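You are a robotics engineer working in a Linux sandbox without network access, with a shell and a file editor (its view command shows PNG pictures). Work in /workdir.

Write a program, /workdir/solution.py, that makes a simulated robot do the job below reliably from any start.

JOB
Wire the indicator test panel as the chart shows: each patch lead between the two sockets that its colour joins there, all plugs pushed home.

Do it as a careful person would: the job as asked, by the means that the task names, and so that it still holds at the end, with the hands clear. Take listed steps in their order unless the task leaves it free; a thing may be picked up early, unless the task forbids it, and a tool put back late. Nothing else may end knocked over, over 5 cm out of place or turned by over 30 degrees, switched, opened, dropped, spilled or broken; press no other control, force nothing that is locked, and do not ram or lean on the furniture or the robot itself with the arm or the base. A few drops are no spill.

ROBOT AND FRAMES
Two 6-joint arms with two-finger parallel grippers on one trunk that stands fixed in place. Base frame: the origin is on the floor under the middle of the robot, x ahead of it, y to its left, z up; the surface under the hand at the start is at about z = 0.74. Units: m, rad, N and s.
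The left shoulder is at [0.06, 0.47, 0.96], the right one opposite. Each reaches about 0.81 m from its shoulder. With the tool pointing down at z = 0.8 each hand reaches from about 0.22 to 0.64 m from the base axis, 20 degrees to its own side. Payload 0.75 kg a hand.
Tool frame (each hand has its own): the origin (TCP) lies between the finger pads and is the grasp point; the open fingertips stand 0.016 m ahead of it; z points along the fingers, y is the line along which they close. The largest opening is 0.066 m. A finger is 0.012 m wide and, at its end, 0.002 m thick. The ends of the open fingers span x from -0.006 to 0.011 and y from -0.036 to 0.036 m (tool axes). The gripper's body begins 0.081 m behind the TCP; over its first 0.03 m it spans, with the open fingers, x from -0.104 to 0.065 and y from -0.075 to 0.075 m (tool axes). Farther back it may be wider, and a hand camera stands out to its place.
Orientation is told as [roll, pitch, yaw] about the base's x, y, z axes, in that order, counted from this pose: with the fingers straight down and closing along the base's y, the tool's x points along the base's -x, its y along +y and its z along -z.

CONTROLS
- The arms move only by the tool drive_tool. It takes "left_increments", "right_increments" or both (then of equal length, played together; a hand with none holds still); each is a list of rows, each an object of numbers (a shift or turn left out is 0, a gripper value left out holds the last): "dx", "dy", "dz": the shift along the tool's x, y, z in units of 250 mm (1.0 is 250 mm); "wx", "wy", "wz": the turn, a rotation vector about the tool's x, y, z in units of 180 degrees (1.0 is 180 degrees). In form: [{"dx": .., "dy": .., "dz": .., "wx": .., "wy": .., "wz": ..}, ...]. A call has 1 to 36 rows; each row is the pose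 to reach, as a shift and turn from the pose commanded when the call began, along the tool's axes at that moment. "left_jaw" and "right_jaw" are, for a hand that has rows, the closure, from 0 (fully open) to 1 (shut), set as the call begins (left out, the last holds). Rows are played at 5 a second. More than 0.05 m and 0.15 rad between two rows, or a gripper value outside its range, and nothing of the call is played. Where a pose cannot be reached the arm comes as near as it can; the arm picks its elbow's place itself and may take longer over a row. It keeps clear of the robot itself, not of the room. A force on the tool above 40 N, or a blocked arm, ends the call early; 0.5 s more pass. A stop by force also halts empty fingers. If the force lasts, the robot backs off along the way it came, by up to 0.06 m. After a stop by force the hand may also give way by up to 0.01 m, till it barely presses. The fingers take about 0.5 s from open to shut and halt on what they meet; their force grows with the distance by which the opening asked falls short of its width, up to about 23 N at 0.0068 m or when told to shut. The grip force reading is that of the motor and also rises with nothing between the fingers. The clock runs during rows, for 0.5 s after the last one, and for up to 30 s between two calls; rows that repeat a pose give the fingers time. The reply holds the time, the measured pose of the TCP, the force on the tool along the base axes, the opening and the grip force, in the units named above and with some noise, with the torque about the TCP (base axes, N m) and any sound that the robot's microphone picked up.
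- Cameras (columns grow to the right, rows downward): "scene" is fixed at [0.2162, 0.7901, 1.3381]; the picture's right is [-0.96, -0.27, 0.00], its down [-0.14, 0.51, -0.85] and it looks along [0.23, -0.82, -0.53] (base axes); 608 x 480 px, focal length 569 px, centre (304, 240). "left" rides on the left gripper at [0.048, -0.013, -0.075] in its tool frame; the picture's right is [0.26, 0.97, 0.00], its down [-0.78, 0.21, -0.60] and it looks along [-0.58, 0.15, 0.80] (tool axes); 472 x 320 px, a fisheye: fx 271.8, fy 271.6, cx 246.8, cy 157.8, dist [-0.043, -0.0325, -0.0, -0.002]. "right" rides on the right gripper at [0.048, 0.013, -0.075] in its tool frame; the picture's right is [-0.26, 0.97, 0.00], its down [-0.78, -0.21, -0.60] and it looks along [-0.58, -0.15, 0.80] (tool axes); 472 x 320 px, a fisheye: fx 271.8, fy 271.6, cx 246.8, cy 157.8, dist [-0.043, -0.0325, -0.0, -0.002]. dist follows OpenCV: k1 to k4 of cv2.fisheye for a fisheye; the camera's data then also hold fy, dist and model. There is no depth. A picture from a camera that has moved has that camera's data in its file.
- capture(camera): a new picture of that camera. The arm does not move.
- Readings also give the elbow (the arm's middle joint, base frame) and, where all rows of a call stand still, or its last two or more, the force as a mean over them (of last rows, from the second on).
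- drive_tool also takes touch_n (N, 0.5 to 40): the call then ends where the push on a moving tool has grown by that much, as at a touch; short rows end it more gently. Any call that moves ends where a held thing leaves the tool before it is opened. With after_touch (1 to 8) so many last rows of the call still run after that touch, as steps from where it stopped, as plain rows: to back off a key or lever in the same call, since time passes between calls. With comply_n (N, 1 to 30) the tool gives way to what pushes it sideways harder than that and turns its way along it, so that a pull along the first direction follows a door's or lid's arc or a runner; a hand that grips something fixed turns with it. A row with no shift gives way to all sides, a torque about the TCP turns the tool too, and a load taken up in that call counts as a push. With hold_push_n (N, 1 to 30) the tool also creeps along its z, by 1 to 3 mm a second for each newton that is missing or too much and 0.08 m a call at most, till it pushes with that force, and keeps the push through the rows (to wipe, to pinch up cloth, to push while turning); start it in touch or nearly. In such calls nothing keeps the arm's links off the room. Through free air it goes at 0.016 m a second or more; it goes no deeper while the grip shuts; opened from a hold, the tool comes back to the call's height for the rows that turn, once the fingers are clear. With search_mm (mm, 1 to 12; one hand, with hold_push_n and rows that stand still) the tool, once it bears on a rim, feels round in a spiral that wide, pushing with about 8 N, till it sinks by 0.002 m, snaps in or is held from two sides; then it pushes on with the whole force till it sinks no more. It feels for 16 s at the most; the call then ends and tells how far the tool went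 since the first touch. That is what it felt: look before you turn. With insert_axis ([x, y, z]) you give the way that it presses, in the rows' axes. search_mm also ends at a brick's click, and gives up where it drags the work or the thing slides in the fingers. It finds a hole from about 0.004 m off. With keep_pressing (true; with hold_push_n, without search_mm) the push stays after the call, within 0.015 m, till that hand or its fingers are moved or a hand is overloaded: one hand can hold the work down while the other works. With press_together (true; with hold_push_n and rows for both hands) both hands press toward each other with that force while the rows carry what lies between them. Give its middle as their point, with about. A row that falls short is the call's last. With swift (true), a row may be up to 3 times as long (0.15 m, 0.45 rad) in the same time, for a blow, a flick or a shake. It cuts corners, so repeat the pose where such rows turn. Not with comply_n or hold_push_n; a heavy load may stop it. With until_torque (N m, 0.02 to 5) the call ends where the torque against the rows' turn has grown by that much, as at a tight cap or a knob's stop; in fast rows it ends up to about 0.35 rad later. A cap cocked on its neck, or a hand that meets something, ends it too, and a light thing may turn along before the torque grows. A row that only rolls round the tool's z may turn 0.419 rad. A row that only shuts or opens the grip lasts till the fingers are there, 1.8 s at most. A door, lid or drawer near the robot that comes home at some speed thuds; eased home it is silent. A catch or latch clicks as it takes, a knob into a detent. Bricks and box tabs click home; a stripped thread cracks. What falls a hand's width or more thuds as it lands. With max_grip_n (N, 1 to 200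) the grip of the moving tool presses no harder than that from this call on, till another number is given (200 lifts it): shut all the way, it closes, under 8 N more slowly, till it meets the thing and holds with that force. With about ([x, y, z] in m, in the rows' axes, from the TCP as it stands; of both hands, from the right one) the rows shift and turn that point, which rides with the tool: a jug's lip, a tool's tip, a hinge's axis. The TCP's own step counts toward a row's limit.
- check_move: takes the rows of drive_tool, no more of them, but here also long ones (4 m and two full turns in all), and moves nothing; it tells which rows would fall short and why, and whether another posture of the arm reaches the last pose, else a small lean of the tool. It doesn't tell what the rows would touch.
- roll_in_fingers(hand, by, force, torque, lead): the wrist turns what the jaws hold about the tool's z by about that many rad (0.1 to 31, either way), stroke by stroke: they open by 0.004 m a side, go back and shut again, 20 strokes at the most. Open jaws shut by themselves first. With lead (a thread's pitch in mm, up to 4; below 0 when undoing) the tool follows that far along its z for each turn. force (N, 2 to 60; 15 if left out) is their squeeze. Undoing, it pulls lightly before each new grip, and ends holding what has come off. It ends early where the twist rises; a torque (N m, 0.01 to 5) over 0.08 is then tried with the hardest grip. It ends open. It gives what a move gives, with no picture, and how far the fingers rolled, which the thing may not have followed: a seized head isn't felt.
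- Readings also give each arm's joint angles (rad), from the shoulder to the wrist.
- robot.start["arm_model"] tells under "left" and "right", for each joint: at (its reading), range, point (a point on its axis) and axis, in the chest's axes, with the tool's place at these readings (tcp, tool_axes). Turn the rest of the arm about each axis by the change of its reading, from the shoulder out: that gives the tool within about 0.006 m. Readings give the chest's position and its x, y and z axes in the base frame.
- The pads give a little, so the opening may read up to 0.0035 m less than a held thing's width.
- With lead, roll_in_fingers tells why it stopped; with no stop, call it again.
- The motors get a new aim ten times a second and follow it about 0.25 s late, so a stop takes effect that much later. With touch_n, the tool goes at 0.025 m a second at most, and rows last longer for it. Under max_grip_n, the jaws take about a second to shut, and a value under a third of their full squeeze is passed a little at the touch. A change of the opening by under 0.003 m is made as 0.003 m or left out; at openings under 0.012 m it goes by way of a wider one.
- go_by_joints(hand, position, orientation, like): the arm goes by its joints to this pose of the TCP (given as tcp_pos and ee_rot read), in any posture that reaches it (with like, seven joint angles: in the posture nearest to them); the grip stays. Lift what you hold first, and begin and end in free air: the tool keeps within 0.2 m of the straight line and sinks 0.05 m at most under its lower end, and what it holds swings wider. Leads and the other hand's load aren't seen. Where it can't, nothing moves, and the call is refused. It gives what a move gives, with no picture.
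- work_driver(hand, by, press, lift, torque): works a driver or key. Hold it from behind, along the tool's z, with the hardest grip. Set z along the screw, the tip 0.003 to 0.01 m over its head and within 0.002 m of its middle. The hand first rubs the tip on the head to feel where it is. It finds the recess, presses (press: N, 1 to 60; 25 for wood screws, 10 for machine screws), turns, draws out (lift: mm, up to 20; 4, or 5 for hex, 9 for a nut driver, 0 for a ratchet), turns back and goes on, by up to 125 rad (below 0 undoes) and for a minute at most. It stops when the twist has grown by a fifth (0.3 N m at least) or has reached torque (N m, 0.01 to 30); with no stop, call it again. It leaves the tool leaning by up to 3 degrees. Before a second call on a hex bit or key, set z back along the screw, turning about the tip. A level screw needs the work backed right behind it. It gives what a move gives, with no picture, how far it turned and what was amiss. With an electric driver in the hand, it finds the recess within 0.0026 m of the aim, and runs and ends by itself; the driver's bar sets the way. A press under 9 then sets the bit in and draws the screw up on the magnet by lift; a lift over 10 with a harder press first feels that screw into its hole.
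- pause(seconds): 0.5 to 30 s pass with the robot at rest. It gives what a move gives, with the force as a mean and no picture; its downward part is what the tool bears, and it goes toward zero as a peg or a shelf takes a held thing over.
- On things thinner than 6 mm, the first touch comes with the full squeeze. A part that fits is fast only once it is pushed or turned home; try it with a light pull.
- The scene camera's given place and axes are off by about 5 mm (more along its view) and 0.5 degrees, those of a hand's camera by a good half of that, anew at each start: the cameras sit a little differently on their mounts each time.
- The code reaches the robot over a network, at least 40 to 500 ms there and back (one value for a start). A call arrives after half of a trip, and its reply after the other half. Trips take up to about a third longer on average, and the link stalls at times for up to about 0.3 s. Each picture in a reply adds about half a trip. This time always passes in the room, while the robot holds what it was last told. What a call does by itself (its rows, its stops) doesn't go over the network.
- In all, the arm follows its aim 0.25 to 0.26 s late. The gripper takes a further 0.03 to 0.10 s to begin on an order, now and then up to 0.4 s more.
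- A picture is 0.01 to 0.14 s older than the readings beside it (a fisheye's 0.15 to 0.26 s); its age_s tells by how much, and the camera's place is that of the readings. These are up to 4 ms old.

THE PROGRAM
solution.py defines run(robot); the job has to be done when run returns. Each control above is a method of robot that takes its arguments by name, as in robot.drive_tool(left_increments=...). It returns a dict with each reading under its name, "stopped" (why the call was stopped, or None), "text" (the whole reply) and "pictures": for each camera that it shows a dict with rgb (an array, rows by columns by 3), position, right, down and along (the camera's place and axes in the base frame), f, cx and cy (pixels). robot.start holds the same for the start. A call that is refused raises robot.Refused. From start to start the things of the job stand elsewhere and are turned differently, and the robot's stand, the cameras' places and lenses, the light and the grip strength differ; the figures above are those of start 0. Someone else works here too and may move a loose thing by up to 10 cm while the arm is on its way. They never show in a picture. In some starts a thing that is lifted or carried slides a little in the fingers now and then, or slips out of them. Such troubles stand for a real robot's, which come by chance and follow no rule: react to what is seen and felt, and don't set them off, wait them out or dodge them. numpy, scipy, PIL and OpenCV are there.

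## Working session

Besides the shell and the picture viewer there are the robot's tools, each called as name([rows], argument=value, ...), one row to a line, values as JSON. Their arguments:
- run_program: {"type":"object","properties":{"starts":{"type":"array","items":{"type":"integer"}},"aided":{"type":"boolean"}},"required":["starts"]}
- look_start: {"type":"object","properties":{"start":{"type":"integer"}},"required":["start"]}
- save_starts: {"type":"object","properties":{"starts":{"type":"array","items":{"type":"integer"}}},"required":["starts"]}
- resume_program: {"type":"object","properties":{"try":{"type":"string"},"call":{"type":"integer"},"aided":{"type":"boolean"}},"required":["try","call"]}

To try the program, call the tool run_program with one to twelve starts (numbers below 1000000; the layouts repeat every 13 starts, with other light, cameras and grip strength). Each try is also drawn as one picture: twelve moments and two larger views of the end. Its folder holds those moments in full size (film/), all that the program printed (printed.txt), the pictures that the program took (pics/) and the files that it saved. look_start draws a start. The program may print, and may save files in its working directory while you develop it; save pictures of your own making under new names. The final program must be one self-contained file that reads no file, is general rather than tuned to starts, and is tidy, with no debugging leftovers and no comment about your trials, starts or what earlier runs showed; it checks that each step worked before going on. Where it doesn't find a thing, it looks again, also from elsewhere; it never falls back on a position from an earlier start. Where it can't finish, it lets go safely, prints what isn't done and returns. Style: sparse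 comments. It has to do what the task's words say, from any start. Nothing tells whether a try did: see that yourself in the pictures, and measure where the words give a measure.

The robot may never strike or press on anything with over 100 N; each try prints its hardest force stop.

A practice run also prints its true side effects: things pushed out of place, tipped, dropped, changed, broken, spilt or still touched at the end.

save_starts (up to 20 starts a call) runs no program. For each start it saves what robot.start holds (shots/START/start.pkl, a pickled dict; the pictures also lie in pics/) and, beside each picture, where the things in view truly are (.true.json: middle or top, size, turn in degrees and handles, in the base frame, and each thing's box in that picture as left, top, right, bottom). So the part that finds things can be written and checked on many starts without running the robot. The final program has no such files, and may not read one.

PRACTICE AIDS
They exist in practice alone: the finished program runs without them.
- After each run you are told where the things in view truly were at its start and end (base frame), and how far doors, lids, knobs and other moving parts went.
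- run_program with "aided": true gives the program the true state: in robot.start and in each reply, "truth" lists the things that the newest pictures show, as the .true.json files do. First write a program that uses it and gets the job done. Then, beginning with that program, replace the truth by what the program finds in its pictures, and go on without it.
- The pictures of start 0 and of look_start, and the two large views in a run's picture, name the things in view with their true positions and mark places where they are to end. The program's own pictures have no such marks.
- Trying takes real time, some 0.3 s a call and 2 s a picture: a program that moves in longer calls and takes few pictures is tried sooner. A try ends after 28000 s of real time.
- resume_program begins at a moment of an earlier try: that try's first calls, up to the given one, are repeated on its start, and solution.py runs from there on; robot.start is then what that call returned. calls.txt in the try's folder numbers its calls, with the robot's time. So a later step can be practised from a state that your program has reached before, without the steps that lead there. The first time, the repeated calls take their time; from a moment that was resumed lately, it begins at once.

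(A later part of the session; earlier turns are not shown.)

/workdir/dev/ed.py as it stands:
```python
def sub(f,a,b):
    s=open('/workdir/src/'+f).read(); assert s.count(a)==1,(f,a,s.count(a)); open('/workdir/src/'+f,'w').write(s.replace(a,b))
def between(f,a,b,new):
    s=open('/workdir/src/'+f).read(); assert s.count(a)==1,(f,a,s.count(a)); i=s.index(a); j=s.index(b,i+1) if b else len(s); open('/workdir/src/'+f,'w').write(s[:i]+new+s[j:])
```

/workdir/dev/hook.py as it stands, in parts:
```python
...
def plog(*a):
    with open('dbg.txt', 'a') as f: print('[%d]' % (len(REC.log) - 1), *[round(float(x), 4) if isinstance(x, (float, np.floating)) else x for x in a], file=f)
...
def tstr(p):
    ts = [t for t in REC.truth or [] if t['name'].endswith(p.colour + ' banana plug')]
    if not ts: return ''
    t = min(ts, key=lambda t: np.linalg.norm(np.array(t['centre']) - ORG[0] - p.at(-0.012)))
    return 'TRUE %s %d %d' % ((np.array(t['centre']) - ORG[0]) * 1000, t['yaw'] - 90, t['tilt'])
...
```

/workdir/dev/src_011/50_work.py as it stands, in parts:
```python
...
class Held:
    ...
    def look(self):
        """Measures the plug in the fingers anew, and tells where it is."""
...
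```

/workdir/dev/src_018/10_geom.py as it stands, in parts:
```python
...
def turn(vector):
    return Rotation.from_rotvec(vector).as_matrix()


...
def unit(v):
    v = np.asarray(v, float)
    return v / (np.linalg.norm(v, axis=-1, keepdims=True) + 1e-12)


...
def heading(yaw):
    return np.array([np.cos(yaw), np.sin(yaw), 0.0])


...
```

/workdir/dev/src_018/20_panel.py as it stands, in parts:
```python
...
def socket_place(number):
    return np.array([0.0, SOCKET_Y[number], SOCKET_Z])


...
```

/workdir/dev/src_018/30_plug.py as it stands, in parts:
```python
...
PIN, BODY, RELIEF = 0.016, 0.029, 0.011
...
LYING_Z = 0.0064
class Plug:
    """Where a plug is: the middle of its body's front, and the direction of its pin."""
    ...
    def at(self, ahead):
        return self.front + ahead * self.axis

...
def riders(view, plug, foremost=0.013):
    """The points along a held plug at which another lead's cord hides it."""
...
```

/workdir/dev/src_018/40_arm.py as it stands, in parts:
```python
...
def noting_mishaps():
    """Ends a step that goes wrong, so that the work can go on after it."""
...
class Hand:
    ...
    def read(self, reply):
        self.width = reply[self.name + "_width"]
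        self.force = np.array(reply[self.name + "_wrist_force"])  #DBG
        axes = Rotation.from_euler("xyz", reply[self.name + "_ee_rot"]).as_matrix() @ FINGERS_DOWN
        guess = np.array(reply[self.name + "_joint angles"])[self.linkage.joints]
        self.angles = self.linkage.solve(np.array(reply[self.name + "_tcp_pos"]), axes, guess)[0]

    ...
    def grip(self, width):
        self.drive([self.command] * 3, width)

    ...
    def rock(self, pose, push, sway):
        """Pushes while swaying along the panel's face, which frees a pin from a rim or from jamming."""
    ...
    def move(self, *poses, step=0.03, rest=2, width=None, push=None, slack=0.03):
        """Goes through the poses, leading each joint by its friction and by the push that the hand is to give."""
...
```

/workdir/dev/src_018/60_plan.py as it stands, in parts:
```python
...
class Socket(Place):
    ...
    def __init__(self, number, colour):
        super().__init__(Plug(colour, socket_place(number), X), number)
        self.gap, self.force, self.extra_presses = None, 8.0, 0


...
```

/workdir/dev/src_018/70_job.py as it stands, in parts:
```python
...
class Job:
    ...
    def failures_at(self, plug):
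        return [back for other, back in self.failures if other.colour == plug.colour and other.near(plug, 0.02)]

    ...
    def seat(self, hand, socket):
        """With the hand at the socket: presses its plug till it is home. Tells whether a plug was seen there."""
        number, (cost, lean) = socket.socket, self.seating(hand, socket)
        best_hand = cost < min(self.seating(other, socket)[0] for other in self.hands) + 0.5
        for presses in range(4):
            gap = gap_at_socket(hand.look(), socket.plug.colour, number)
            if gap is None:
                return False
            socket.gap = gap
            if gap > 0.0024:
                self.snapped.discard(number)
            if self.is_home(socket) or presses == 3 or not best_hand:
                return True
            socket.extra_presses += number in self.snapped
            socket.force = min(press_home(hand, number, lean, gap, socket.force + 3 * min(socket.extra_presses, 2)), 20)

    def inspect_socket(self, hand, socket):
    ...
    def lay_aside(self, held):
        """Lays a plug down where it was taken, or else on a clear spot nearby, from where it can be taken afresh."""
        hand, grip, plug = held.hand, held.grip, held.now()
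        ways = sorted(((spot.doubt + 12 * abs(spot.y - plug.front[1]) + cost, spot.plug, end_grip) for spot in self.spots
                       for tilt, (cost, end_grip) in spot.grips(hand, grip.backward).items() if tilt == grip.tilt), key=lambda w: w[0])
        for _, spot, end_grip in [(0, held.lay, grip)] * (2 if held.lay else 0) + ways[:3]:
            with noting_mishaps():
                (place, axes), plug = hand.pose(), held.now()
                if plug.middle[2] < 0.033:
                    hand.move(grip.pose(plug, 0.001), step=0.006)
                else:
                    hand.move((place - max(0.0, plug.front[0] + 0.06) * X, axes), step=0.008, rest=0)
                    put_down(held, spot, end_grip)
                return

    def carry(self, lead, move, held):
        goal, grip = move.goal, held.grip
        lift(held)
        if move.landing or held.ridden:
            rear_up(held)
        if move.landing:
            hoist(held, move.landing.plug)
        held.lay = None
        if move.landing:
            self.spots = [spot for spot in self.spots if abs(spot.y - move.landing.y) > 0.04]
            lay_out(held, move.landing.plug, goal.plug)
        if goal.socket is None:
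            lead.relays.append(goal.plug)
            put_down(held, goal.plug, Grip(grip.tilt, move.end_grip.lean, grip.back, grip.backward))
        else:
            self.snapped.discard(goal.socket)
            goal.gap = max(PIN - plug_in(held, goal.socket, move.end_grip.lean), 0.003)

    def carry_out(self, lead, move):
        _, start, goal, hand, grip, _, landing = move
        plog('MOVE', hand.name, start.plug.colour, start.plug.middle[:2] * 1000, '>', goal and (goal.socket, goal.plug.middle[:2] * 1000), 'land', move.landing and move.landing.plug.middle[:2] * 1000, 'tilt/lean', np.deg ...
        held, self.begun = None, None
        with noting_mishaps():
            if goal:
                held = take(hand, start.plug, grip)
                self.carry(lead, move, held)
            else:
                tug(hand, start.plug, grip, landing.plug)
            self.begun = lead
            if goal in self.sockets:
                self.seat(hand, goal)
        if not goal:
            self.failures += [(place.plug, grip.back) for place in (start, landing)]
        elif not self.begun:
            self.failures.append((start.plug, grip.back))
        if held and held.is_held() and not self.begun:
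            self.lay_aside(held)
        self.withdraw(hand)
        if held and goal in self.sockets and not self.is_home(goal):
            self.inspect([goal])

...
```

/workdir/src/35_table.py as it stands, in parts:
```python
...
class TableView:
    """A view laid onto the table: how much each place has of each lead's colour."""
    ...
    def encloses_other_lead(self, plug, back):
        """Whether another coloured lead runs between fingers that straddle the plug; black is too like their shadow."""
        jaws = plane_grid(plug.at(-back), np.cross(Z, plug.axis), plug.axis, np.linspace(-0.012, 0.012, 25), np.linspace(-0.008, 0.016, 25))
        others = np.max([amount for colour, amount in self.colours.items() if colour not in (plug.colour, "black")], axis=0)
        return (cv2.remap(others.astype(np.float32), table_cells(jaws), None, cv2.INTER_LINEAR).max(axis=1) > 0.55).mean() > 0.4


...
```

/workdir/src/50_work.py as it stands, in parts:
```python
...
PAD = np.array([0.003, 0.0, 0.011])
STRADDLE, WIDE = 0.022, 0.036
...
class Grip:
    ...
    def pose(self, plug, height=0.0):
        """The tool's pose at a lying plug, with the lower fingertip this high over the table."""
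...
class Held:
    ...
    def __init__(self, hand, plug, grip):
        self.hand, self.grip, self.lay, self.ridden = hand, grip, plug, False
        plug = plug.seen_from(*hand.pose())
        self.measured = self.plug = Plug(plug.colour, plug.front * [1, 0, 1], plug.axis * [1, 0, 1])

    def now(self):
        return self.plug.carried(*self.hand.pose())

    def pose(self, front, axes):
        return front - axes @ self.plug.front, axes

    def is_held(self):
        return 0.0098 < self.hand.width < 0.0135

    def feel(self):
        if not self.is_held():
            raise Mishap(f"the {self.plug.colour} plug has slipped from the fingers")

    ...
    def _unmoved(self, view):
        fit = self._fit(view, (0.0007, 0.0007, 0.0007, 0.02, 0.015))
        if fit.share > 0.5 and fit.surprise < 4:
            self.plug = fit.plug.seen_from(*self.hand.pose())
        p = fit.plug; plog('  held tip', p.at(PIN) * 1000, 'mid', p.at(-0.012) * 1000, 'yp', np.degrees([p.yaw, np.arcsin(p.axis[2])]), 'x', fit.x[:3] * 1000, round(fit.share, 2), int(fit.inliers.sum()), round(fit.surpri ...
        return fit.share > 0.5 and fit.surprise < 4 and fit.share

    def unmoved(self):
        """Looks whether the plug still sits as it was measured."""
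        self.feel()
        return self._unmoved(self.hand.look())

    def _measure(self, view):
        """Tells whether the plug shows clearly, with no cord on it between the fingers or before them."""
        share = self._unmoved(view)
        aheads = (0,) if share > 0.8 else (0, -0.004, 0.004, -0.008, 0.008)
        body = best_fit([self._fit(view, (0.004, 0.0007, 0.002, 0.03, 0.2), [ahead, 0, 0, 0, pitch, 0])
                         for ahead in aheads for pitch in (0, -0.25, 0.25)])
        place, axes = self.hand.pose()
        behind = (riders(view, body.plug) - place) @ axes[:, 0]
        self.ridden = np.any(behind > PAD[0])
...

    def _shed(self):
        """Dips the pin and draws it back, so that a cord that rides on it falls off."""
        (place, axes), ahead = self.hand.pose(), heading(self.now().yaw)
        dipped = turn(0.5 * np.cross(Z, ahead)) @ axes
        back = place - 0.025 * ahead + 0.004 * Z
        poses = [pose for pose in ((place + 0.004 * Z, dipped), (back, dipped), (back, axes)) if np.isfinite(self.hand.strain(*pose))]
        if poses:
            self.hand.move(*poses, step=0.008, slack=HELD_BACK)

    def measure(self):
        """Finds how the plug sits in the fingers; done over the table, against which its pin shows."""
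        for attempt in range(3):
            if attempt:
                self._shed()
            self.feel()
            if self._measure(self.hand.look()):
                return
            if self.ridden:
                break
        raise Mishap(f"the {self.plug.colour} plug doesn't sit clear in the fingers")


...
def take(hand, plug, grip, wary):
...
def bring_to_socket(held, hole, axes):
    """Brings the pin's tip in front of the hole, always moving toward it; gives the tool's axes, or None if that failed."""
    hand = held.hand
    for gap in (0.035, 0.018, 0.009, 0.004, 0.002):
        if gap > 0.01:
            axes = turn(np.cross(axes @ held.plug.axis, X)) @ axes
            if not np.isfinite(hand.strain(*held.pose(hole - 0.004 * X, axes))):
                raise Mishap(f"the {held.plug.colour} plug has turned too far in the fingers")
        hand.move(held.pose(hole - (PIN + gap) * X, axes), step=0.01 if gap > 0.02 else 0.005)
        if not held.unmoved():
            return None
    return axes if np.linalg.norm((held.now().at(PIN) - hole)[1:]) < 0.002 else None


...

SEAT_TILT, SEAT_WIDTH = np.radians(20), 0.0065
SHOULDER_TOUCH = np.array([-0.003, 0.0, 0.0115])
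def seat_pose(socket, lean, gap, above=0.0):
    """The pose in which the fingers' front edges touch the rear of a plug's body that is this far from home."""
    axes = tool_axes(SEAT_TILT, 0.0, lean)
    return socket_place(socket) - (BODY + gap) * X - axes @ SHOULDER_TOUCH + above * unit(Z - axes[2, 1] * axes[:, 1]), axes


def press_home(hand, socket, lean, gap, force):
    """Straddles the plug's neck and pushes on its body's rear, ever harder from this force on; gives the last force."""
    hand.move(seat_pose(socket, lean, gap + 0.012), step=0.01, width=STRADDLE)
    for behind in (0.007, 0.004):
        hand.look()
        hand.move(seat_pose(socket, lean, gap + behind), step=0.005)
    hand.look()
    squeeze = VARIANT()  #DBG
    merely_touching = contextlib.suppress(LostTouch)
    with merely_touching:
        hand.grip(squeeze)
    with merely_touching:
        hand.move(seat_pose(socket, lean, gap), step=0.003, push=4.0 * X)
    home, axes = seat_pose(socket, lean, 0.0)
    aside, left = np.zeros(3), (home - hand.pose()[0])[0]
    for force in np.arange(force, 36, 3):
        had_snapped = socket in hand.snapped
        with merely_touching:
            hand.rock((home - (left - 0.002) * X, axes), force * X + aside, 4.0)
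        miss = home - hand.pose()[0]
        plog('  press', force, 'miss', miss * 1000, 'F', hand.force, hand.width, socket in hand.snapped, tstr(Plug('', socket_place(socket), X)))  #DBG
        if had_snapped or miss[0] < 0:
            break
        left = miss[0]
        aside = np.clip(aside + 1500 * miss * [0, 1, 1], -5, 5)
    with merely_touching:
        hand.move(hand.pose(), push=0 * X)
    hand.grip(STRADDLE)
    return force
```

```bash
cd /workdir; cat > /tmp/e.py <<'EOF'
exec(open('/workdir/dev/ed.py').read())
f='50_work.py'
sub(f,'''        self.hand, self.grip, self.lay, self.ridden = hand, grip, plug, False
''','''        self.hand, self.grip, self.lay = hand, grip, plug
        self.ridden = self.under_way = False
''')
sub(f,'''    def unmoved(self):
        """Looks whether the plug still sits as it was measured."""
        self.feel()
        return self._unmoved(self.hand.look())
''','''    def unmoved(self):
        """Looks whether the plug still sits as it was measured."""
        self.feel()
        return self._unmoved(self.hand.look())

    def fit_to_go_in(self):
        """Looks whether the plug still sits as it was measured, with no cord on its pin."""
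        self.feel()
        view = self.hand.look()
        clear = self._unmoved(view) and not len(riders(view, self.now()))
        if not clear: plog('  UNFIT', len(riders(view, self.now())))  #DBG
        return clear
''')
sub(f,'''    def _shed(self):
        """Dips the pin and draws it back, so that a cord that rides on it falls off."""
        (place, axes), ahead = self.hand.pose(), heading(self.now().yaw)
        dipped = turn(0.5 * np.cross(Z, ahead)) @ axes
        back = place - 0.025 * ahead + 0.004 * Z
''','''    def _shed(self, way):
        """Dips the pin and draws it back, so that a cord that rides on it falls off."""
        (place, axes), ahead = self.hand.pose(), heading(self.now().yaw)
        dipped = turn(0.6 * np.cross(Z, ahead)) @ axes
        back = place - way * ahead + 0.004 * Z
''')
sub(f,'''        for attempt in range(3):
            if attempt:
                self._shed()
''','''        for way in (0, 0.04, 0.05):
            if way:
                self._shed(way)
''')
sub(f,'''        if not held.unmoved():
            return None
''','''        if not held.fit_to_go_in():
            return None
''')
sub(f,'SEAT_TILT, SEAT_WIDTH = np.radians(20), 0.0065','SEAT_TILT, SEAT_WIDTH = np.radians(20), 0.0035')
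between(f,'def press_home(',None,'''def press_home(hand, socket, lean, gap, force, most):
    """Straddles the plug's neck and pushes on its body's rear, ever harder till it snaps in; gives the last force."""
    hand.move(seat_pose(socket, lean, gap + 0.012), step=0.01, width=STRADDLE)
    for behind in (0.007, 0.004):
        hand.look()
        hand.move(seat_pose(socket, lean, gap + behind), step=0.005)
    hand.look()
    plog('  squeeze', SEAT_WIDTH)  #DBG
    merely_touching = contextlib.suppress(LostTouch)
    with merely_touching:
        hand.grip(SEAT_WIDTH)
    with merely_touching:
        hand.move(seat_pose(socket, lean, gap), step=0.003, push=4.0 * X)
    home, axes = seat_pose(socket, lean, 0.0)
    aside, miss = np.zeros(3), home - hand.pose()[0]
    while True:
        had_snapped = socket in hand.snapped
        with merely_touching:
            hand.rock((home - (miss[0] - 0.002) * X, axes), force * X + aside, 4.0)
        miss = home - hand.pose()[0]
        plog('  press', force, 'miss', miss * 1000, 'F', hand.force, hand.width, socket in hand.snapped, tstr(Plug('', socket_place(socket), X)))  #DBG
        more = 0 if socket in hand.snapped else 3
        if had_snapped or miss[0] < 0 or force + more > most:
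            break
        force += more
        aside = np.clip(aside + 1500 * miss * [0, 1, 1], -5, 5)
    with merely_touching:
        hand.move(hand.pose(), push=0 * X)
    hand.grip(STRADDLE)
    return force
''')
sub('60_plan.py','self.gap, self.force, self.extra_presses = None, 8.0, 0','self.gap, self.force, self.presses, self.extra_presses = None, 14.0, 0, 0')
f='70_job.py'
sub(f,'''            socket.extra_presses += number in self.snapped
            socket.force = min(press_home(hand, number, lean, gap, socket.force + 3 * min(socket.extra_presses, 2)), 20)
''','''            socket.presses += 1
            socket.extra_presses += number in self.snapped
            least = min(socket.force + 3, 23) if number in self.snapped else 8.0
            socket.force = press_home(hand, number, lean, gap, least, min(20 + 3 * socket.presses, 35))
''')
sub(f,'''        """Lays a plug down where it was taken, or else on a clear spot nearby, from where it can be taken afresh."""
''','''        """Lays a plug on a clear spot nearby; or where it was taken, if it is still there or something holds it back."""
''')
sub(f,'''        for _, spot, end_grip in [(0, held.lay, grip)] * (2 if held.lay else 0) + ways[:3]:
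            with noting_mishaps():
                (place, axes), plug = hand.pose(), held.now()
''','''        for _, spot, end_grip in [(0, held.lay, grip)] * (2 if hand.was_stopped or not held.under_way else 0) + ways[:3]:
            if not held.is_held():
                return
            with noting_mishaps():
                (place, axes), plug = hand.pose(), held.now()
''')
sub(f,'        held.lay = None\n','        held.under_way = True\n')
sub(f,'held = take(hand, start.plug, grip)','held = take(hand, start.plug, grip, wary=len(self.failures_at(start.plug)) < 3)')
sub(f,'if held and held.is_held() and not self.begun:','if held and not self.begun:')
EOF
python3 /tmp/e.py; sed -i '/^def VARIANT/,+1d' dev/hook.py; dev/build.sh ""; cat > dev/z4.py <<'EOF'
exec(open('/workdir/dev/lib.py').read())
import re
def mk(cls,d):
    o=cls.__new__(cls); o.__dict__.update(d); return o
from collections import Counter
cnt=Counter(); hits=[]; n_=0
for r in sys.argv[1:]:
    for a,b,i,v,p in pickle.load(open(f'/workdir/dev/appr_{r}.pkl','rb')):
        v=mk(View,v); p=mk(Plug,p)
        if p.at(PIN)[0]<0.001:
            n_+=1
            if len(riders(v,p)): print('rider',b,i,round(p.at(PIN)[0]*1000,1))
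    for a,i,c,n,v,P,A,w in pickle.load(open(f'/workdir/dev/takes_{r}.pkl','rb')):
        v=mk(View,v); mid=P+A@PAD; ahead=unit(np.cross(A[:,1],Z)); ahead*=np.sign(ahead@-A[:,0])
        if TableView(v).encloses_other_lead(Plug(c,np.r_[mid[:2],LYING_Z]+0.013*ahead,ahead),0.013): print('encl',a,i)
print(n_)
EOF
python3 dev/z4.py 016 017 018
```

```text
encl 016_start69 905
encl 016_start69 1073
encl 016_start75 682
encl 017_start85 567
rider 018_start97 706 -37.6
rider 018_start97 708 -16.2
rider 018_start97 710 -7.7
rider 018_start97 712 -4.3
rider 018_start97 714 -1.8
encl 018_start92 578
encl 018_start98 527
encl 018_start98 659
1475
```

run_program(starts=[97,98,92,85,103,95,110,111,105,107,112,115], aided=true)

```text
start 97: the program ran to its end; ended at 1525 s after 828 calls; force stops 0; side effects: none; picture: runs/019_start97/film.png
truly, at the start (base frame, m): red patch lead middle [0.342, 0.098, 0.743]; red banana plug middle [0.467, 0.158, 0.746], turned 104.0 degrees; red banana plug middle [0.472, 0.105, 0.746], turned 106.0 degrees; yellow patch lead middle [0.298, -0.153, 0.742]; yellow banana plug middle [0.419, -0.093, 0.746], turned 105.0 degrees; yellow banana plug middle [0.432, -0.143, 0.746], turned 105.0 degrees; black patch lead middle [0.343, 0.327, 0.742]; black banana plug middle [0.477, 0.31, 0.746], turned 72.0 degrees; black banana plug middle [0.461, 0.261, 0.746], turned 72.0 degrees; green patch lead middle [0.354, 0.014, 0.743]; green banana plug middle [0.485, 0.026, 0.746], turned 84.0 degrees; green banana plug middle [0.486, -0.026, 0.746], turned 84.0 degrees
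truly, at the end (base frame, m): red patch lead middle [0.412, 0.236, 0.76]; red banana plug middle [0.54, 0.306, 0.78], turned 90.0 degrees; red banana plug middle [0.54, 0.162, 0.78], turned 90.0 degrees; yellow patch lead middle [0.419, 0.127, 0.759]; yellow banana plug middle [0.54, 0.238, 0.78], turned 90.0 degrees; yellow banana plug middle [0.54, 0.017, 0.78], turned 90.0 degrees; black patch lead middle [0.418, -0.018, 0.761]; black banana plug middle [0.54, 0.093, 0.78], turned 90.0 degrees; black banana plug middle [0.54, -0.128, 0.78], turned 90.0 degrees; green patch lead middle [0.412, -0.121, 0.758]; green banana plug middle [0.54, -0.051, 0.78], turned 90.0 degrees; green banana plug middle [0.54, -0.196, 0.78], turned 90.0 degrees
All four leads are wired as the chart shows, and all plugs are home.

start 98: the program ran to its end; ended at 1668 s after 998 calls; force stops 2, the hardest at 40 N; side effects: none; picture: runs/019_start98/film.png
truly, at the start (base frame, m): red patch lead middle [0.341, 0.058, 0.744]; red banana plug middle [0.427, 0.161, 0.747], turned 127.0 degrees; red banana plug middle [0.467, 0.112, 0.747], turned 121.0 degrees; yellow patch lead middle [0.292, -0.174, 0.742]; yellow banana plug middle [0.421, -0.135, 0.746], turned 96.0 degrees; yellow banana plug middle [0.426, -0.187, 0.746], turned 96.0 degrees; black patch lead middle [0.295, 0.246, 0.742]; black banana plug middle [0.423, 0.288, 0.746], turned 97.0 degrees; black banana plug middle [0.429, 0.236, 0.746], turned 97.0 degrees; green patch lead middle [0.355, 0.094, 0.743]; green banana plug middle [0.484, 0.052, 0.746], turned 61.0 degrees; green banana plug middle [0.458, 0.007, 0.747], turned 61.0 degrees
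truly, at the end (base frame, m): red patch lead middle [0.412, 0.238, 0.758]; red banana plug middle [0.54, 0.307, 0.78], turned 90.0 degrees; red banana plug middle [0.54, 0.161, 0.78], turned 91.0 degrees; yellow patch lead middle [0.42, 0.129, 0.763]; yellow banana plug middle [0.54, 0.017, 0.78], turned 90.0 degrees; yellow banana plug middle [0.54, 0.239, 0.78], turned 95.0 degrees; black patch lead middle [0.42, -0.013, 0.765]; black banana plug middle [0.54, 0.094, 0.78], turned 90.0 degrees; black banana plug middle [0.54, -0.128, 0.78], turned 90.0 degrees; green patch lead middle [0.411, -0.124, 0.759]; green banana plug middle [0.539, -0.051, 0.78], turned 90.0 degrees; green banana plug middle [0.54, -0.196, 0.78], turned 90.0 degrees
Setback: the right arm stopped in row 5 (right hand): the force on the tool passed its limit at 40 N (the readings are from after the stop).
Setback: the left arm stopped in row 3 (left hand): the force on the tool passed its limit at 40 N (the readings are from after the stop).
Setback: the left arm stopped in row 3 (left hand): the held thing left the tool.
Setback: another lead lies between the fingers and the black plug.
Setback: the left arm didn't get where it was sent.
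Setback: another lead lies between the fingers and the black plug.
Setback: the left arm didn't get where it was sent.
Setback: the black plug has turned too far in the fingers.
All four leads are wired as the chart shows, and all plugs are home.

start 92: the program ran to its end; ended at 1378 s after 892 calls; force stops 1, the hardest at 40 N; side effects: none; picture: runs/019_start92/film.png
truly, at the start (base frame, m): red patch lead middle [0.313, 0.061, 0.742]; red banana plug middle [0.438, 0.111, 0.746], turned 101.0 degrees; red banana plug middle [0.447, 0.06, 0.746], turned 101.0 degrees; yellow patch lead middle [0.296, -0.15, 0.743]; yellow banana plug middle [0.41, -0.08, 0.746], turned 109.0 degrees; yellow banana plug middle [0.429, -0.128, 0.746], turned 111.0 degrees; black patch lead middle [0.372, 0.348, 0.742]; black banana plug middle [0.5, 0.305, 0.746], turned 60.0 degrees; black banana plug middle [0.474, 0.26, 0.746], turned 60.0 degrees; green patch lead middle [0.362, -0.095, 0.742]; green banana plug middle [0.479, -0.028, 0.746], turned 109.0 degrees; green banana plug middle [0.496, -0.077, 0.746], turned 109.0 degrees
truly, at the end (base frame, m): red patch lead middle [0.412, 0.238, 0.759]; red banana plug middle [0.54, 0.306, 0.78], turned 90.0 degrees; red banana plug middle [0.54, 0.162, 0.78], turned 90.0 degrees; yellow patch lead middle [0.421, 0.116, 0.758]; yellow banana plug middle [0.54, 0.238, 0.78], turned 90.0 degrees; yellow banana plug middle [0.54, 0.017, 0.78], turned 90.0 degrees; black patch lead middle [0.418, -0.017, 0.761]; black banana plug middle [0.54, 0.093, 0.78], turned 90.0 degrees; black banana plug middle [0.54, -0.128, 0.78], turned 90.0 degrees; green patch lead middle [0.412, -0.121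, 0.758]; green banana plug middle [0.54, -0.052, 0.78], turned 90.0 degrees; green banana plug middle [0.54, -0.196, 0.78], turned 90.0 degrees
Setback: the right arm stopped in row 4 (right hand): the force on the tool passed its limit at 40 N (the readings are from after the stop).
Setback: another lead lies between the fingers and the black plug.
All four leads are wired as the chart shows, and all plugs are home.

start 85: the program ran to its end; ended at 1871 s after 1094 calls; force stops 11, the hardest at 40 N; side effects: none; picture: runs/019_start85/film.png
truly, at the start (base frame, m): red patch lead middle [0.341, 0.058, 0.744]; red banana plug middle [0.427, 0.161, 0.747], turned 127.0 degrees; red banana plug middle [0.467, 0.112, 0.747], turned 121.0 degrees; yellow patch lead middle [0.292, -0.174, 0.742]; yellow banana plug middle [0.421, -0.135, 0.746], turned 96.0 degrees; yellow banana plug middle [0.426, -0.187, 0.746], turned 96.0 degrees; black patch lead middle [0.295, 0.246, 0.742]; black banana plug middle [0.423, 0.287, 0.746], turned 97.0 degrees; black banana plug middle [0.429, 0.236, 0.746], turned 97.0 degrees; green patch lead middle [0.355, 0.094, 0.743]; green banana plug middle [0.484, 0.052, 0.746], turned 61.0 degrees; green banana plug middle [0.458, 0.006, 0.747], turned 61.0 degrees
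truly, at the end (base frame, m): red patch lead middle [0.412, 0.237, 0.759]; red banana plug middle [0.54, 0.306, 0.78], turned 90.0 degrees; red banana plug middle [0.54, 0.161, 0.78], turned 90.0 degrees; yellow patch lead middle [0.419, 0.128, 0.758]; yellow banana plug middle [0.54, 0.238, 0.78], turned 90.0 degrees; yellow banana plug middle [0.54, 0.016, 0.78], turned 90.0 degrees; black patch lead middle [0.418, -0.018, 0.76]; black banana plug middle [0.54, 0.093, 0.78], turned 90.0 degrees; black banana plug middle [0.54, -0.128, 0.78], turned 90.0 degrees; green patch lead middle [0.412, -0.122, 0.758]; green banana plug middle [0.54, -0.052, 0.78], turned 90.0 degrees; green banana plug middle [0.54, -0.196, 0.78], turned 90.0 degrees
Setback: the left arm stopped in row 5 (left hand): the force on the tool passed its limit at 40 N (the readings are from after the stop).
Setback: the left arm stopped in row 20 (left hand): the force on the tool passed its limit at 40 N (the readings are from after the stop).
Setback: the left arm stopped in row 5 (left hand): the force on the tool passed its limit at 40 N (the readings are from after the stop).
Setback: the left arm stopped in row 4 (left hand): the force on the tool passed its limit at 40 N (the readings are from after the stop).
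Setback: the left arm stopped in row 9 (left hand): the force on the tool passed its limit at 40 N (the readings are from after the stop).
Setback: the left arm stopped in row 20 (left hand): the force on the tool passed its limit at 40 N (the readings are from after the stop).
Setback: the left arm stopped in row 3 (left hand): the force on the tool passed its limit at 40 N (the readings are from after the stop).
Setback: the left arm stopped in row 6 (left hand): the force on the tool passed its limit at 40 N (the readings are from after the stop).
Setback: the left arm stopped in row 2 (left hand): the force on the tool passed its limit at 40 N (the readings are from after the stop).
Setback: the left arm stopped in row 20 (left hand): the force on the tool passed its limit at 40 N (the readings are from after the stop).
Setback: the left arm stopped in row 20 (left hand): the force on the tool passed its limit at 40 N (the readings are from after the stop).
All four leads are wired as the chart shows, and all plugs are home.

start 103: the program ran to its end; ended at 1592 s after 948 calls; force stops 5, the hardest at 40 N; side effects: none; picture: runs/019_start103/film.png
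truly, at the start (base frame, m): red patch lead middle [0.346, 0.093, 0.742]; red banana plug middle [0.481, 0.095, 0.746], turned 80.0 degrees; red banana plug middle [0.472, 0.044, 0.746], turned 80.0 degrees; yellow patch lead middle [0.283, -0.068, 0.742]; yellow banana plug middle [0.413, -0.106, 0.746], turned 63.0 degrees; yellow banana plug middle [0.389, -0.152, 0.746], turned 62.0 degrees; black patch lead middle [0.358, 0.363, 0.742]; black banana plug middle [0.486, 0.32, 0.746], turned 60.0 degrees; black banana plug middle [0.46, 0.275, 0.746], turned 60.0 degrees; green patch lead middle [0.366, -0.107, 0.747]; green banana plug middle [0.475, -0.028, 0.746], turned 113.0 degrees; green banana plug middle [0.494, -0.076, 0.746], turned 113.0 degrees
truly, at the end (base frame, m): red patch lead middle [0.412, 0.235, 0.758]; red banana plug middle [0.54, 0.306, 0.78], turned 90.0 degrees; red banana plug middle [0.54, 0.162, 0.78], turned 90.0 degrees; yellow patch lead middle [0.419, 0.128, 0.759]; yellow banana plug middle [0.54, 0.238, 0.78], turned 91.0 degrees; yellow banana plug middle [0.54, 0.017, 0.78], turned 90.0 degrees; black patch lead middle [0.419, -0.017, 0.76]; black banana plug middle [0.54, 0.093, 0.78], turned 90.0 degrees; black banana plug middle [0.54, -0.128, 0.78], turned 90.0 degrees; green patch lead middle [0.416, -0.128, 0.762]; green banana plug middle [0.54, -0.196, 0.78], turned -90.0 degrees; green banana plug middle [0.54, -0.052, 0.78], turned -90.0 degrees
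Setback: the left arm stopped in row 3 (left hand): the force on the tool passed its limit at 40 N (the readings are from after the stop).
Setback: the left arm stopped in row 20 (left hand): the force on the tool passed its limit at 40 N (the readings are from after the stop).
Setback: the left arm stopped in row 15 (left hand): the force on the tool passed its limit at 40 N (the readings are from after the stop).
Setback: the left arm stopped in row 5 (left hand): the force on the tool passed its limit at 40 N (the readings are from after the stop).
Setback: the left arm stopped in row 3 (left hand): the force on the tool passed its limit at 40 N (the readings are from after the stop).
All four leads are wired as the chart shows, and all plugs are home.

start 95: the program ran to its end; ended at 1483 s after 833 calls; force stops 3, the hardest at 40 N; side effects: none; picture: runs/019_start95/film.png
truly, at the start (base frame, m): red patch lead middle [0.317, 0.243, 0.742]; red banana plug middle [0.448, 0.212, 0.746], turned 64.0 degrees; red banana plug middle [0.427, 0.165, 0.746], turned 64.0 degrees; yellow patch lead middle [0.314, -0.017, 0.742]; yellow banana plug middle [0.448, -0.032, 0.746], turned 72.0 degrees; yellow banana plug middle [0.432, -0.082, 0.746], turned 72.0 degrees; black patch lead middle [0.309, 0.346, 0.742]; black banana plug middle [0.45, 0.336, 0.746], turned 83.0 degrees; black banana plug middle [0.423, 0.291, 0.746], turned 76.0 degrees; green patch lead middle [0.312, 0.095, 0.742]; green banana plug middle [0.447, 0.091, 0.746], turned 78.0 degrees; green banana plug middle [0.436, 0.041, 0.746], turned 78.0 degrees
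truly, at the end (base frame, m): red patch lead middle [0.412, 0.285, 0.759]; red banana plug middle [0.54, 0.356, 0.78], turned 90.0 degrees; red banana plug middle [0.54, 0.212, 0.78], turned 90.0 degrees; yellow patch lead middle [0.419, 0.178, 0.758]; yellow banana plug middle [0.54, 0.288, 0.78], turned 90.0 degrees; yellow banana plug middle [0.54, 0.066, 0.78], turned 91.0 degrees; black patch lead middle [0.431, 0.028, 0.773]; black banana plug middle [0.54, -0.078, 0.78], turned 89.0 degrees; black banana plug middle [0.54, 0.143, 0.78], turned 90.0 degrees; green patch lead middle [0.412, -0.077, 0.757]; green banana plug middle [0.54, -0.002, 0.78], turned 90.0 degrees; green banana plug middle [0.54, -0.146, 0.78], turned 90.0 degrees
Setback: the left arm stopped in row 4 (left hand): the force on the tool passed its limit at 40 N (the readings are from after the stop).
Setback: the right arm stopped in row 3 (right hand): the force on the tool passed its limit at 40 N (the readings are from after the stop).
Setback: the right arm stopped in row 4 (right hand): the force on the tool passed its limit at 40 N (the readings are from after the stop).
All four leads are wired as the chart shows, and all plugs are home.

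start 110: the program ran to its end; ended at 1153 s after 777 calls; force stops 1, the hardest at 40 N; side effects: none; picture: runs/019_start110/film.png
truly, at the start (base frame, m): red patch lead middle [0.342, 0.098, 0.743]; red banana plug middle [0.467, 0.158, 0.746], turned 104.0 degrees; red banana plug middle [0.472, 0.105, 0.746], turned 106.0 degrees; yellow patch lead middle [0.298, -0.153, 0.742]; yellow banana plug middle [0.419, -0.093, 0.746], turned 105.0 degrees; yellow banana plug middle [0.432, -0.143, 0.746], turned 105.0 degrees; black patch lead middle [0.343, 0.327, 0.742]; black banana plug middle [0.477, 0.31, 0.746], turned 72.0 degrees; black banana plug middle [0.461, 0.261, 0.746], turned 72.0 degrees; green patch lead middle [0.354, 0.014, 0.743]; green banana plug middle [0.485, 0.026, 0.746], turned 84.0 degrees; green banana plug middle [0.486, -0.026, 0.746], turned 84.0 degrees
truly, at the end (base frame, m): red patch lead middle [0.412, 0.235, 0.759]; red banana plug middle [0.54, 0.306, 0.78], turned 90.0 degrees; red banana plug middle [0.54, 0.162, 0.78], turned 90.0 degrees; yellow patch lead middle [0.418, 0.127, 0.761]; yellow banana plug middle [0.54, 0.238, 0.78], turned 90.0 degrees; yellow banana plug middle [0.54, 0.017, 0.78], turned 90.0 degrees; black patch lead middle [0.419, -0.017, 0.759]; black banana plug middle [0.54, 0.093, 0.78], turned 90.0 degrees; black banana plug middle [0.54, -0.128, 0.78], turned 90.0 degrees; green patch lead middle [0.412, -0.126, 0.758]; green banana plug middle [0.54, -0.052, 0.78], turned 90.0 degrees; green banana plug middle [0.54, -0.196, 0.78], turned 90.0 degrees
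Setback: the right arm stopped in row 9 (right hand): the force on the tool passed its limit at 40 N (the readings are from after the stop).
All four leads are wired as the chart shows, and all plugs are home.

start 111: the program ran to its end; ended at 1300 s after 748 calls; force stops 1, the hardest at 40 N; side effects: none; picture: runs/019_start111/film.png
truly, at the start (base frame, m): red patch lead middle [0.341, 0.058, 0.744]; red banana plug middle [0.427, 0.161, 0.747], turned 127.0 degrees; red banana plug middle [0.467, 0.112, 0.747], turned 121.0 degrees; yellow patch lead middle [0.292, -0.174, 0.742]; yellow banana plug middle [0.421, -0.135, 0.746], turned 96.0 degrees; yellow banana plug middle [0.426, -0.187, 0.746], turned 96.0 degrees; black patch lead middle [0.295, 0.246, 0.742]; black banana plug middle [0.423, 0.288, 0.746], turned 97.0 degrees; black banana plug middle [0.429, 0.236, 0.746], turned 97.0 degrees; green patch lead middle [0.355, 0.094, 0.743]; green banana plug middle [0.484, 0.052, 0.746], turned 61.0 degrees; green banana plug middle [0.458, 0.007, 0.747], turned 61.0 degrees
truly, at the end (base frame, m): red patch lead middle [0.412, 0.238, 0.758]; red banana plug middle [0.54, 0.307, 0.78], turned 90.0 degrees; red banana plug middle [0.54, 0.162, 0.78], turned 90.0 degrees; yellow patch lead middle [0.42, 0.134, 0.762]; yellow banana plug middle [0.54, 0.017, 0.78], turned 91.0 degrees; yellow banana plug middle [0.54, 0.239, 0.78], turned -90.0 degrees; black patch lead middle [0.419, -0.02, 0.761]; black banana plug middle [0.54, 0.094, 0.78], turned 90.0 degrees; black banana plug middle [0.54, -0.128, 0.78], turned 89.0 degrees; green patch lead middle [0.412, -0.125, 0.758]; green banana plug middle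 [0.54, -0.051, 0.78], turned 90.0 degrees; green banana plug middle [0.54, -0.196, 0.78], turned 90.0 degrees
Setback: the right arm stopped in row 5 (right hand): the force on the tool passed its limit at 40 N (the readings are from after the stop).
All four leads are wired as the chart shows, and all plugs are home.

start 105: the program ran to its end; ended at 1500 s after 881 calls; force stops 1, the hardest at 40 N; side effects: none; picture: runs/019_start105/film.png
truly, at the start (base frame, m): red patch lead middle [0.313, 0.061, 0.742]; red banana plug middle [0.438, 0.111, 0.746], turned 101.0 degrees; red banana plug middle [0.447, 0.06, 0.746], turned 101.0 degrees; yellow patch lead middle [0.296, -0.15, 0.743]; yellow banana plug middle [0.41, -0.08, 0.746], turned 109.0 degrees; yellow banana plug middle [0.429, -0.128, 0.746], turned 111.0 degrees; black patch lead middle [0.372, 0.348, 0.742]; black banana plug middle [0.5, 0.305, 0.746], turned 60.0 degrees; black banana plug middle [0.474, 0.26, 0.746], turned 60.0 degrees; green patch lead middle [0.362, -0.095, 0.742]; green banana plug middle [0.479, -0.028, 0.746], turned 109.0 degrees; green banana plug middle [0.496, -0.077, 0.746], turned 109.0 degrees
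truly, at the end (base frame, m): red patch lead middle [0.412, 0.241, 0.759]; red banana plug middle [0.54, 0.306, 0.78], turned 90.0 degrees; red banana plug middle [0.54, 0.162, 0.78], turned 90.0 degrees; yellow patch lead middle [0.421, 0.115, 0.758]; yellow banana plug middle [0.54, 0.238, 0.78], turned 90.0 degrees; yellow banana plug middle [0.54, 0.017, 0.78], turned 90.0 degrees; black patch lead middle [0.418, -0.017, 0.762]; black banana plug middle [0.54, 0.093, 0.78], turned 90.0 degrees; black banana plug middle [0.54, -0.128, 0.78], turned 90.0 degrees; green patch lead middle [0.417, -0.139, 0.76]; green banana plug middle [0.54, -0.052, 0.78], turned 90.0 degrees; green banana plug middle [0.54, -0.197, 0.78], turned 90.0 degrees
Setback: the left arm stopped in row 8 (left hand): the force on the tool passed its limit at 40 N (the readings are from after the stop).
All four leads are wired as the chart shows, and all plugs are home.

start 107: the program ran to its end; ended at 1264 s after 806 calls; force stops 0; side effects: none; picture: runs/019_start107/film.png
truly, at the start (base frame, m): red patch lead middle [0.306, 0.088, 0.742]; red banana plug middle [0.44, 0.1, 0.746], turned 84.0 degrees; red banana plug middle [0.435, 0.048, 0.746], turned 84.0 degrees; yellow patch lead middle [0.327, -0.151, 0.742]; yellow banana plug middle [0.461, -0.146, 0.746], turned 81.0 degrees; yellow banana plug middle [0.453, -0.197, 0.746], turned 81.0 degrees; black patch lead middle [0.343, 0.247, 0.742]; black banana plug middle [0.473, 0.285, 0.746], turned 95.0 degrees; black banana plug middle [0.477, 0.233, 0.746], turned 95.0 degrees; green patch lead middle [0.372, -0.047, 0.742]; green banana plug middle [0.506, -0.037, 0.746], turned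 83.0 degrees; green banana plug middle [0.5, -0.089, 0.746], turned 83.0 degrees
truly, at the end (base frame, m): red patch lead middle [0.412, 0.236, 0.757]; red banana plug middle [0.54, 0.306, 0.78], turned 90.0 degrees; red banana plug middle [0.54, 0.162, 0.78], turned 90.0 degrees; yellow patch lead middle [0.422, 0.132, 0.771]; yellow banana plug middle [0.54, 0.017, 0.78], turned 90.0 degrees; yellow banana plug middle [0.54, 0.238, 0.78], turned -91.0 degrees; black patch lead middle [0.443, -0.017, 0.763]; black banana plug middle [0.54, -0.128, 0.78], turned 90.0 degrees; black banana plug middle [0.54, 0.093, 0.78], turned 90.0 degrees; green patch lead middle [0.412, -0.125, 0.757]; green banana plug middle [0.54, -0.052, 0.78], turned 90.0 degrees; green banana plug middle [0.54, -0.196, 0.78], turned 90.0 degrees
All four leads are wired as the chart shows, and all plugs are home.

start 112: the program ran to its end; ended at 1399 s after 806 calls; force stops 1, the hardest at 40 N; side effects: none; picture: runs/019_start112/film.png
truly, at the start (base frame, m): red patch lead middle [0.296, 0.143, 0.743]; red banana plug middle [0.432, 0.145, 0.746], turned 83.0 degrees; red banana plug middle [0.42, 0.104, 0.746], turned 85.0 degrees; yellow patch lead middle [0.347, -0.15, 0.742]; yellow banana plug middle [0.479, -0.179, 0.746], turned 67.0 degrees; yellow banana plug middle [0.458, -0.226, 0.746], turned 67.0 degrees; black patch lead middle [0.286, 0.201, 0.744]; black banana plug middle [0.412, 0.247, 0.746], turned 100.0 degrees; black banana plug middle [0.421, 0.198, 0.746], turned 95.0 degrees; green patch lead middle [0.336, 0.06, 0.743]; green banana plug middle [0.465, 0.021, 0.746], turned 61.0 degrees; green banana plug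 middle [0.441, -0.026, 0.746], turned 62.0 degrees
truly, at the end (base frame, m): red patch lead middle [0.428, 0.236, 0.763]; red banana plug middle [0.54, 0.306, 0.78], turned -90.0 degrees; red banana plug middle [0.54, 0.162, 0.78], turned -90.0 degrees; yellow patch lead middle [0.419, 0.128, 0.761]; yellow banana plug middle [0.54, 0.238, 0.78], turned 90.0 degrees; yellow banana plug middle [0.54, 0.016, 0.78], turned 90.0 degrees; black patch lead middle [0.419, -0.018, 0.759]; black banana plug middle [0.54, 0.093, 0.78], turned 90.0 degrees; black banana plug middle [0.54, -0.128, 0.78], turned 90.0 degrees; green patch lead middle [0.428, -0.124, 0.757]; green banana plug middle [0.54, -0.196, 0.78], turned 90.0 degrees; green banana plug middle [0.54, -0.052, 0.78], turned 90.0 degrees
Setback: the right arm stopped in row 5 (right hand): the force on the tool passed its limit at 40 N (the readings are from after the stop).
All four leads are wired as the chart shows, and all plugs are home.

start 115: the program ran to its end; ended at 1294 s after 796 calls; force stops 0; side effects: none; picture: runs/019_start115/film.png
truly, at the start (base frame, m): red patch lead middle [0.339, 0.097, 0.742]; red banana plug middle [0.464, 0.145, 0.746], turned 100.0 degrees; red banana plug middle [0.473, 0.094, 0.746], turned 100.0 degrees; yellow patch lead middle [0.307, -0.196, 0.742]; yellow banana plug middle [0.414, -0.113, 0.746], turned 116.0 degrees; yellow banana plug middle [0.437, -0.16, 0.746], turned 116.0 degrees; black patch lead middle [0.32, 0.237, 0.742]; black banana plug middle [0.451, 0.267, 0.746], turned 92.0 degrees; black banana plug middle [0.453, 0.215, 0.746], turned 92.0 degrees; green patch lead middle [0.319, 0.006,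 0.742]; green banana plug middle [0.445, 0.052, 0.746], turned 99.0 degrees; green banana plug middle [0.454, 0.001, 0.746], turned 99.0 degrees
truly, at the end (base frame, m): red patch lead middle [0.412, 0.238, 0.758]; red banana plug middle [0.54, 0.306, 0.78], turned 90.0 degrees; red banana plug middle [0.54, 0.162, 0.78], turned 90.0 degrees; yellow patch lead middle [0.419, 0.127, 0.762]; yellow banana plug middle [0.54, 0.238, 0.78], turned 90.0 degrees; yellow banana plug middle [0.54, 0.017, 0.78], turned 90.0 degrees; black patch lead middle [0.422, -0.022, 0.767]; black banana plug middle [0.54, -0.128, 0.78], turned -90.0 degrees; black banana plug middle [0.54, 0.093, 0.78], turned 90.0 degrees; green patch lead middle [0.412, -0.129, 0.757]; green banana plug middle [0.539, -0.052, 0.78], turned 90.0 degrees; green banana plug middle [0.54, -0.196, 0.78], turned 90.0 degrees
Setback: the right arm stopped in row 3 (right hand): the held thing left the tool.
All four leads are wired as the chart shows, and all plugs are home.
```

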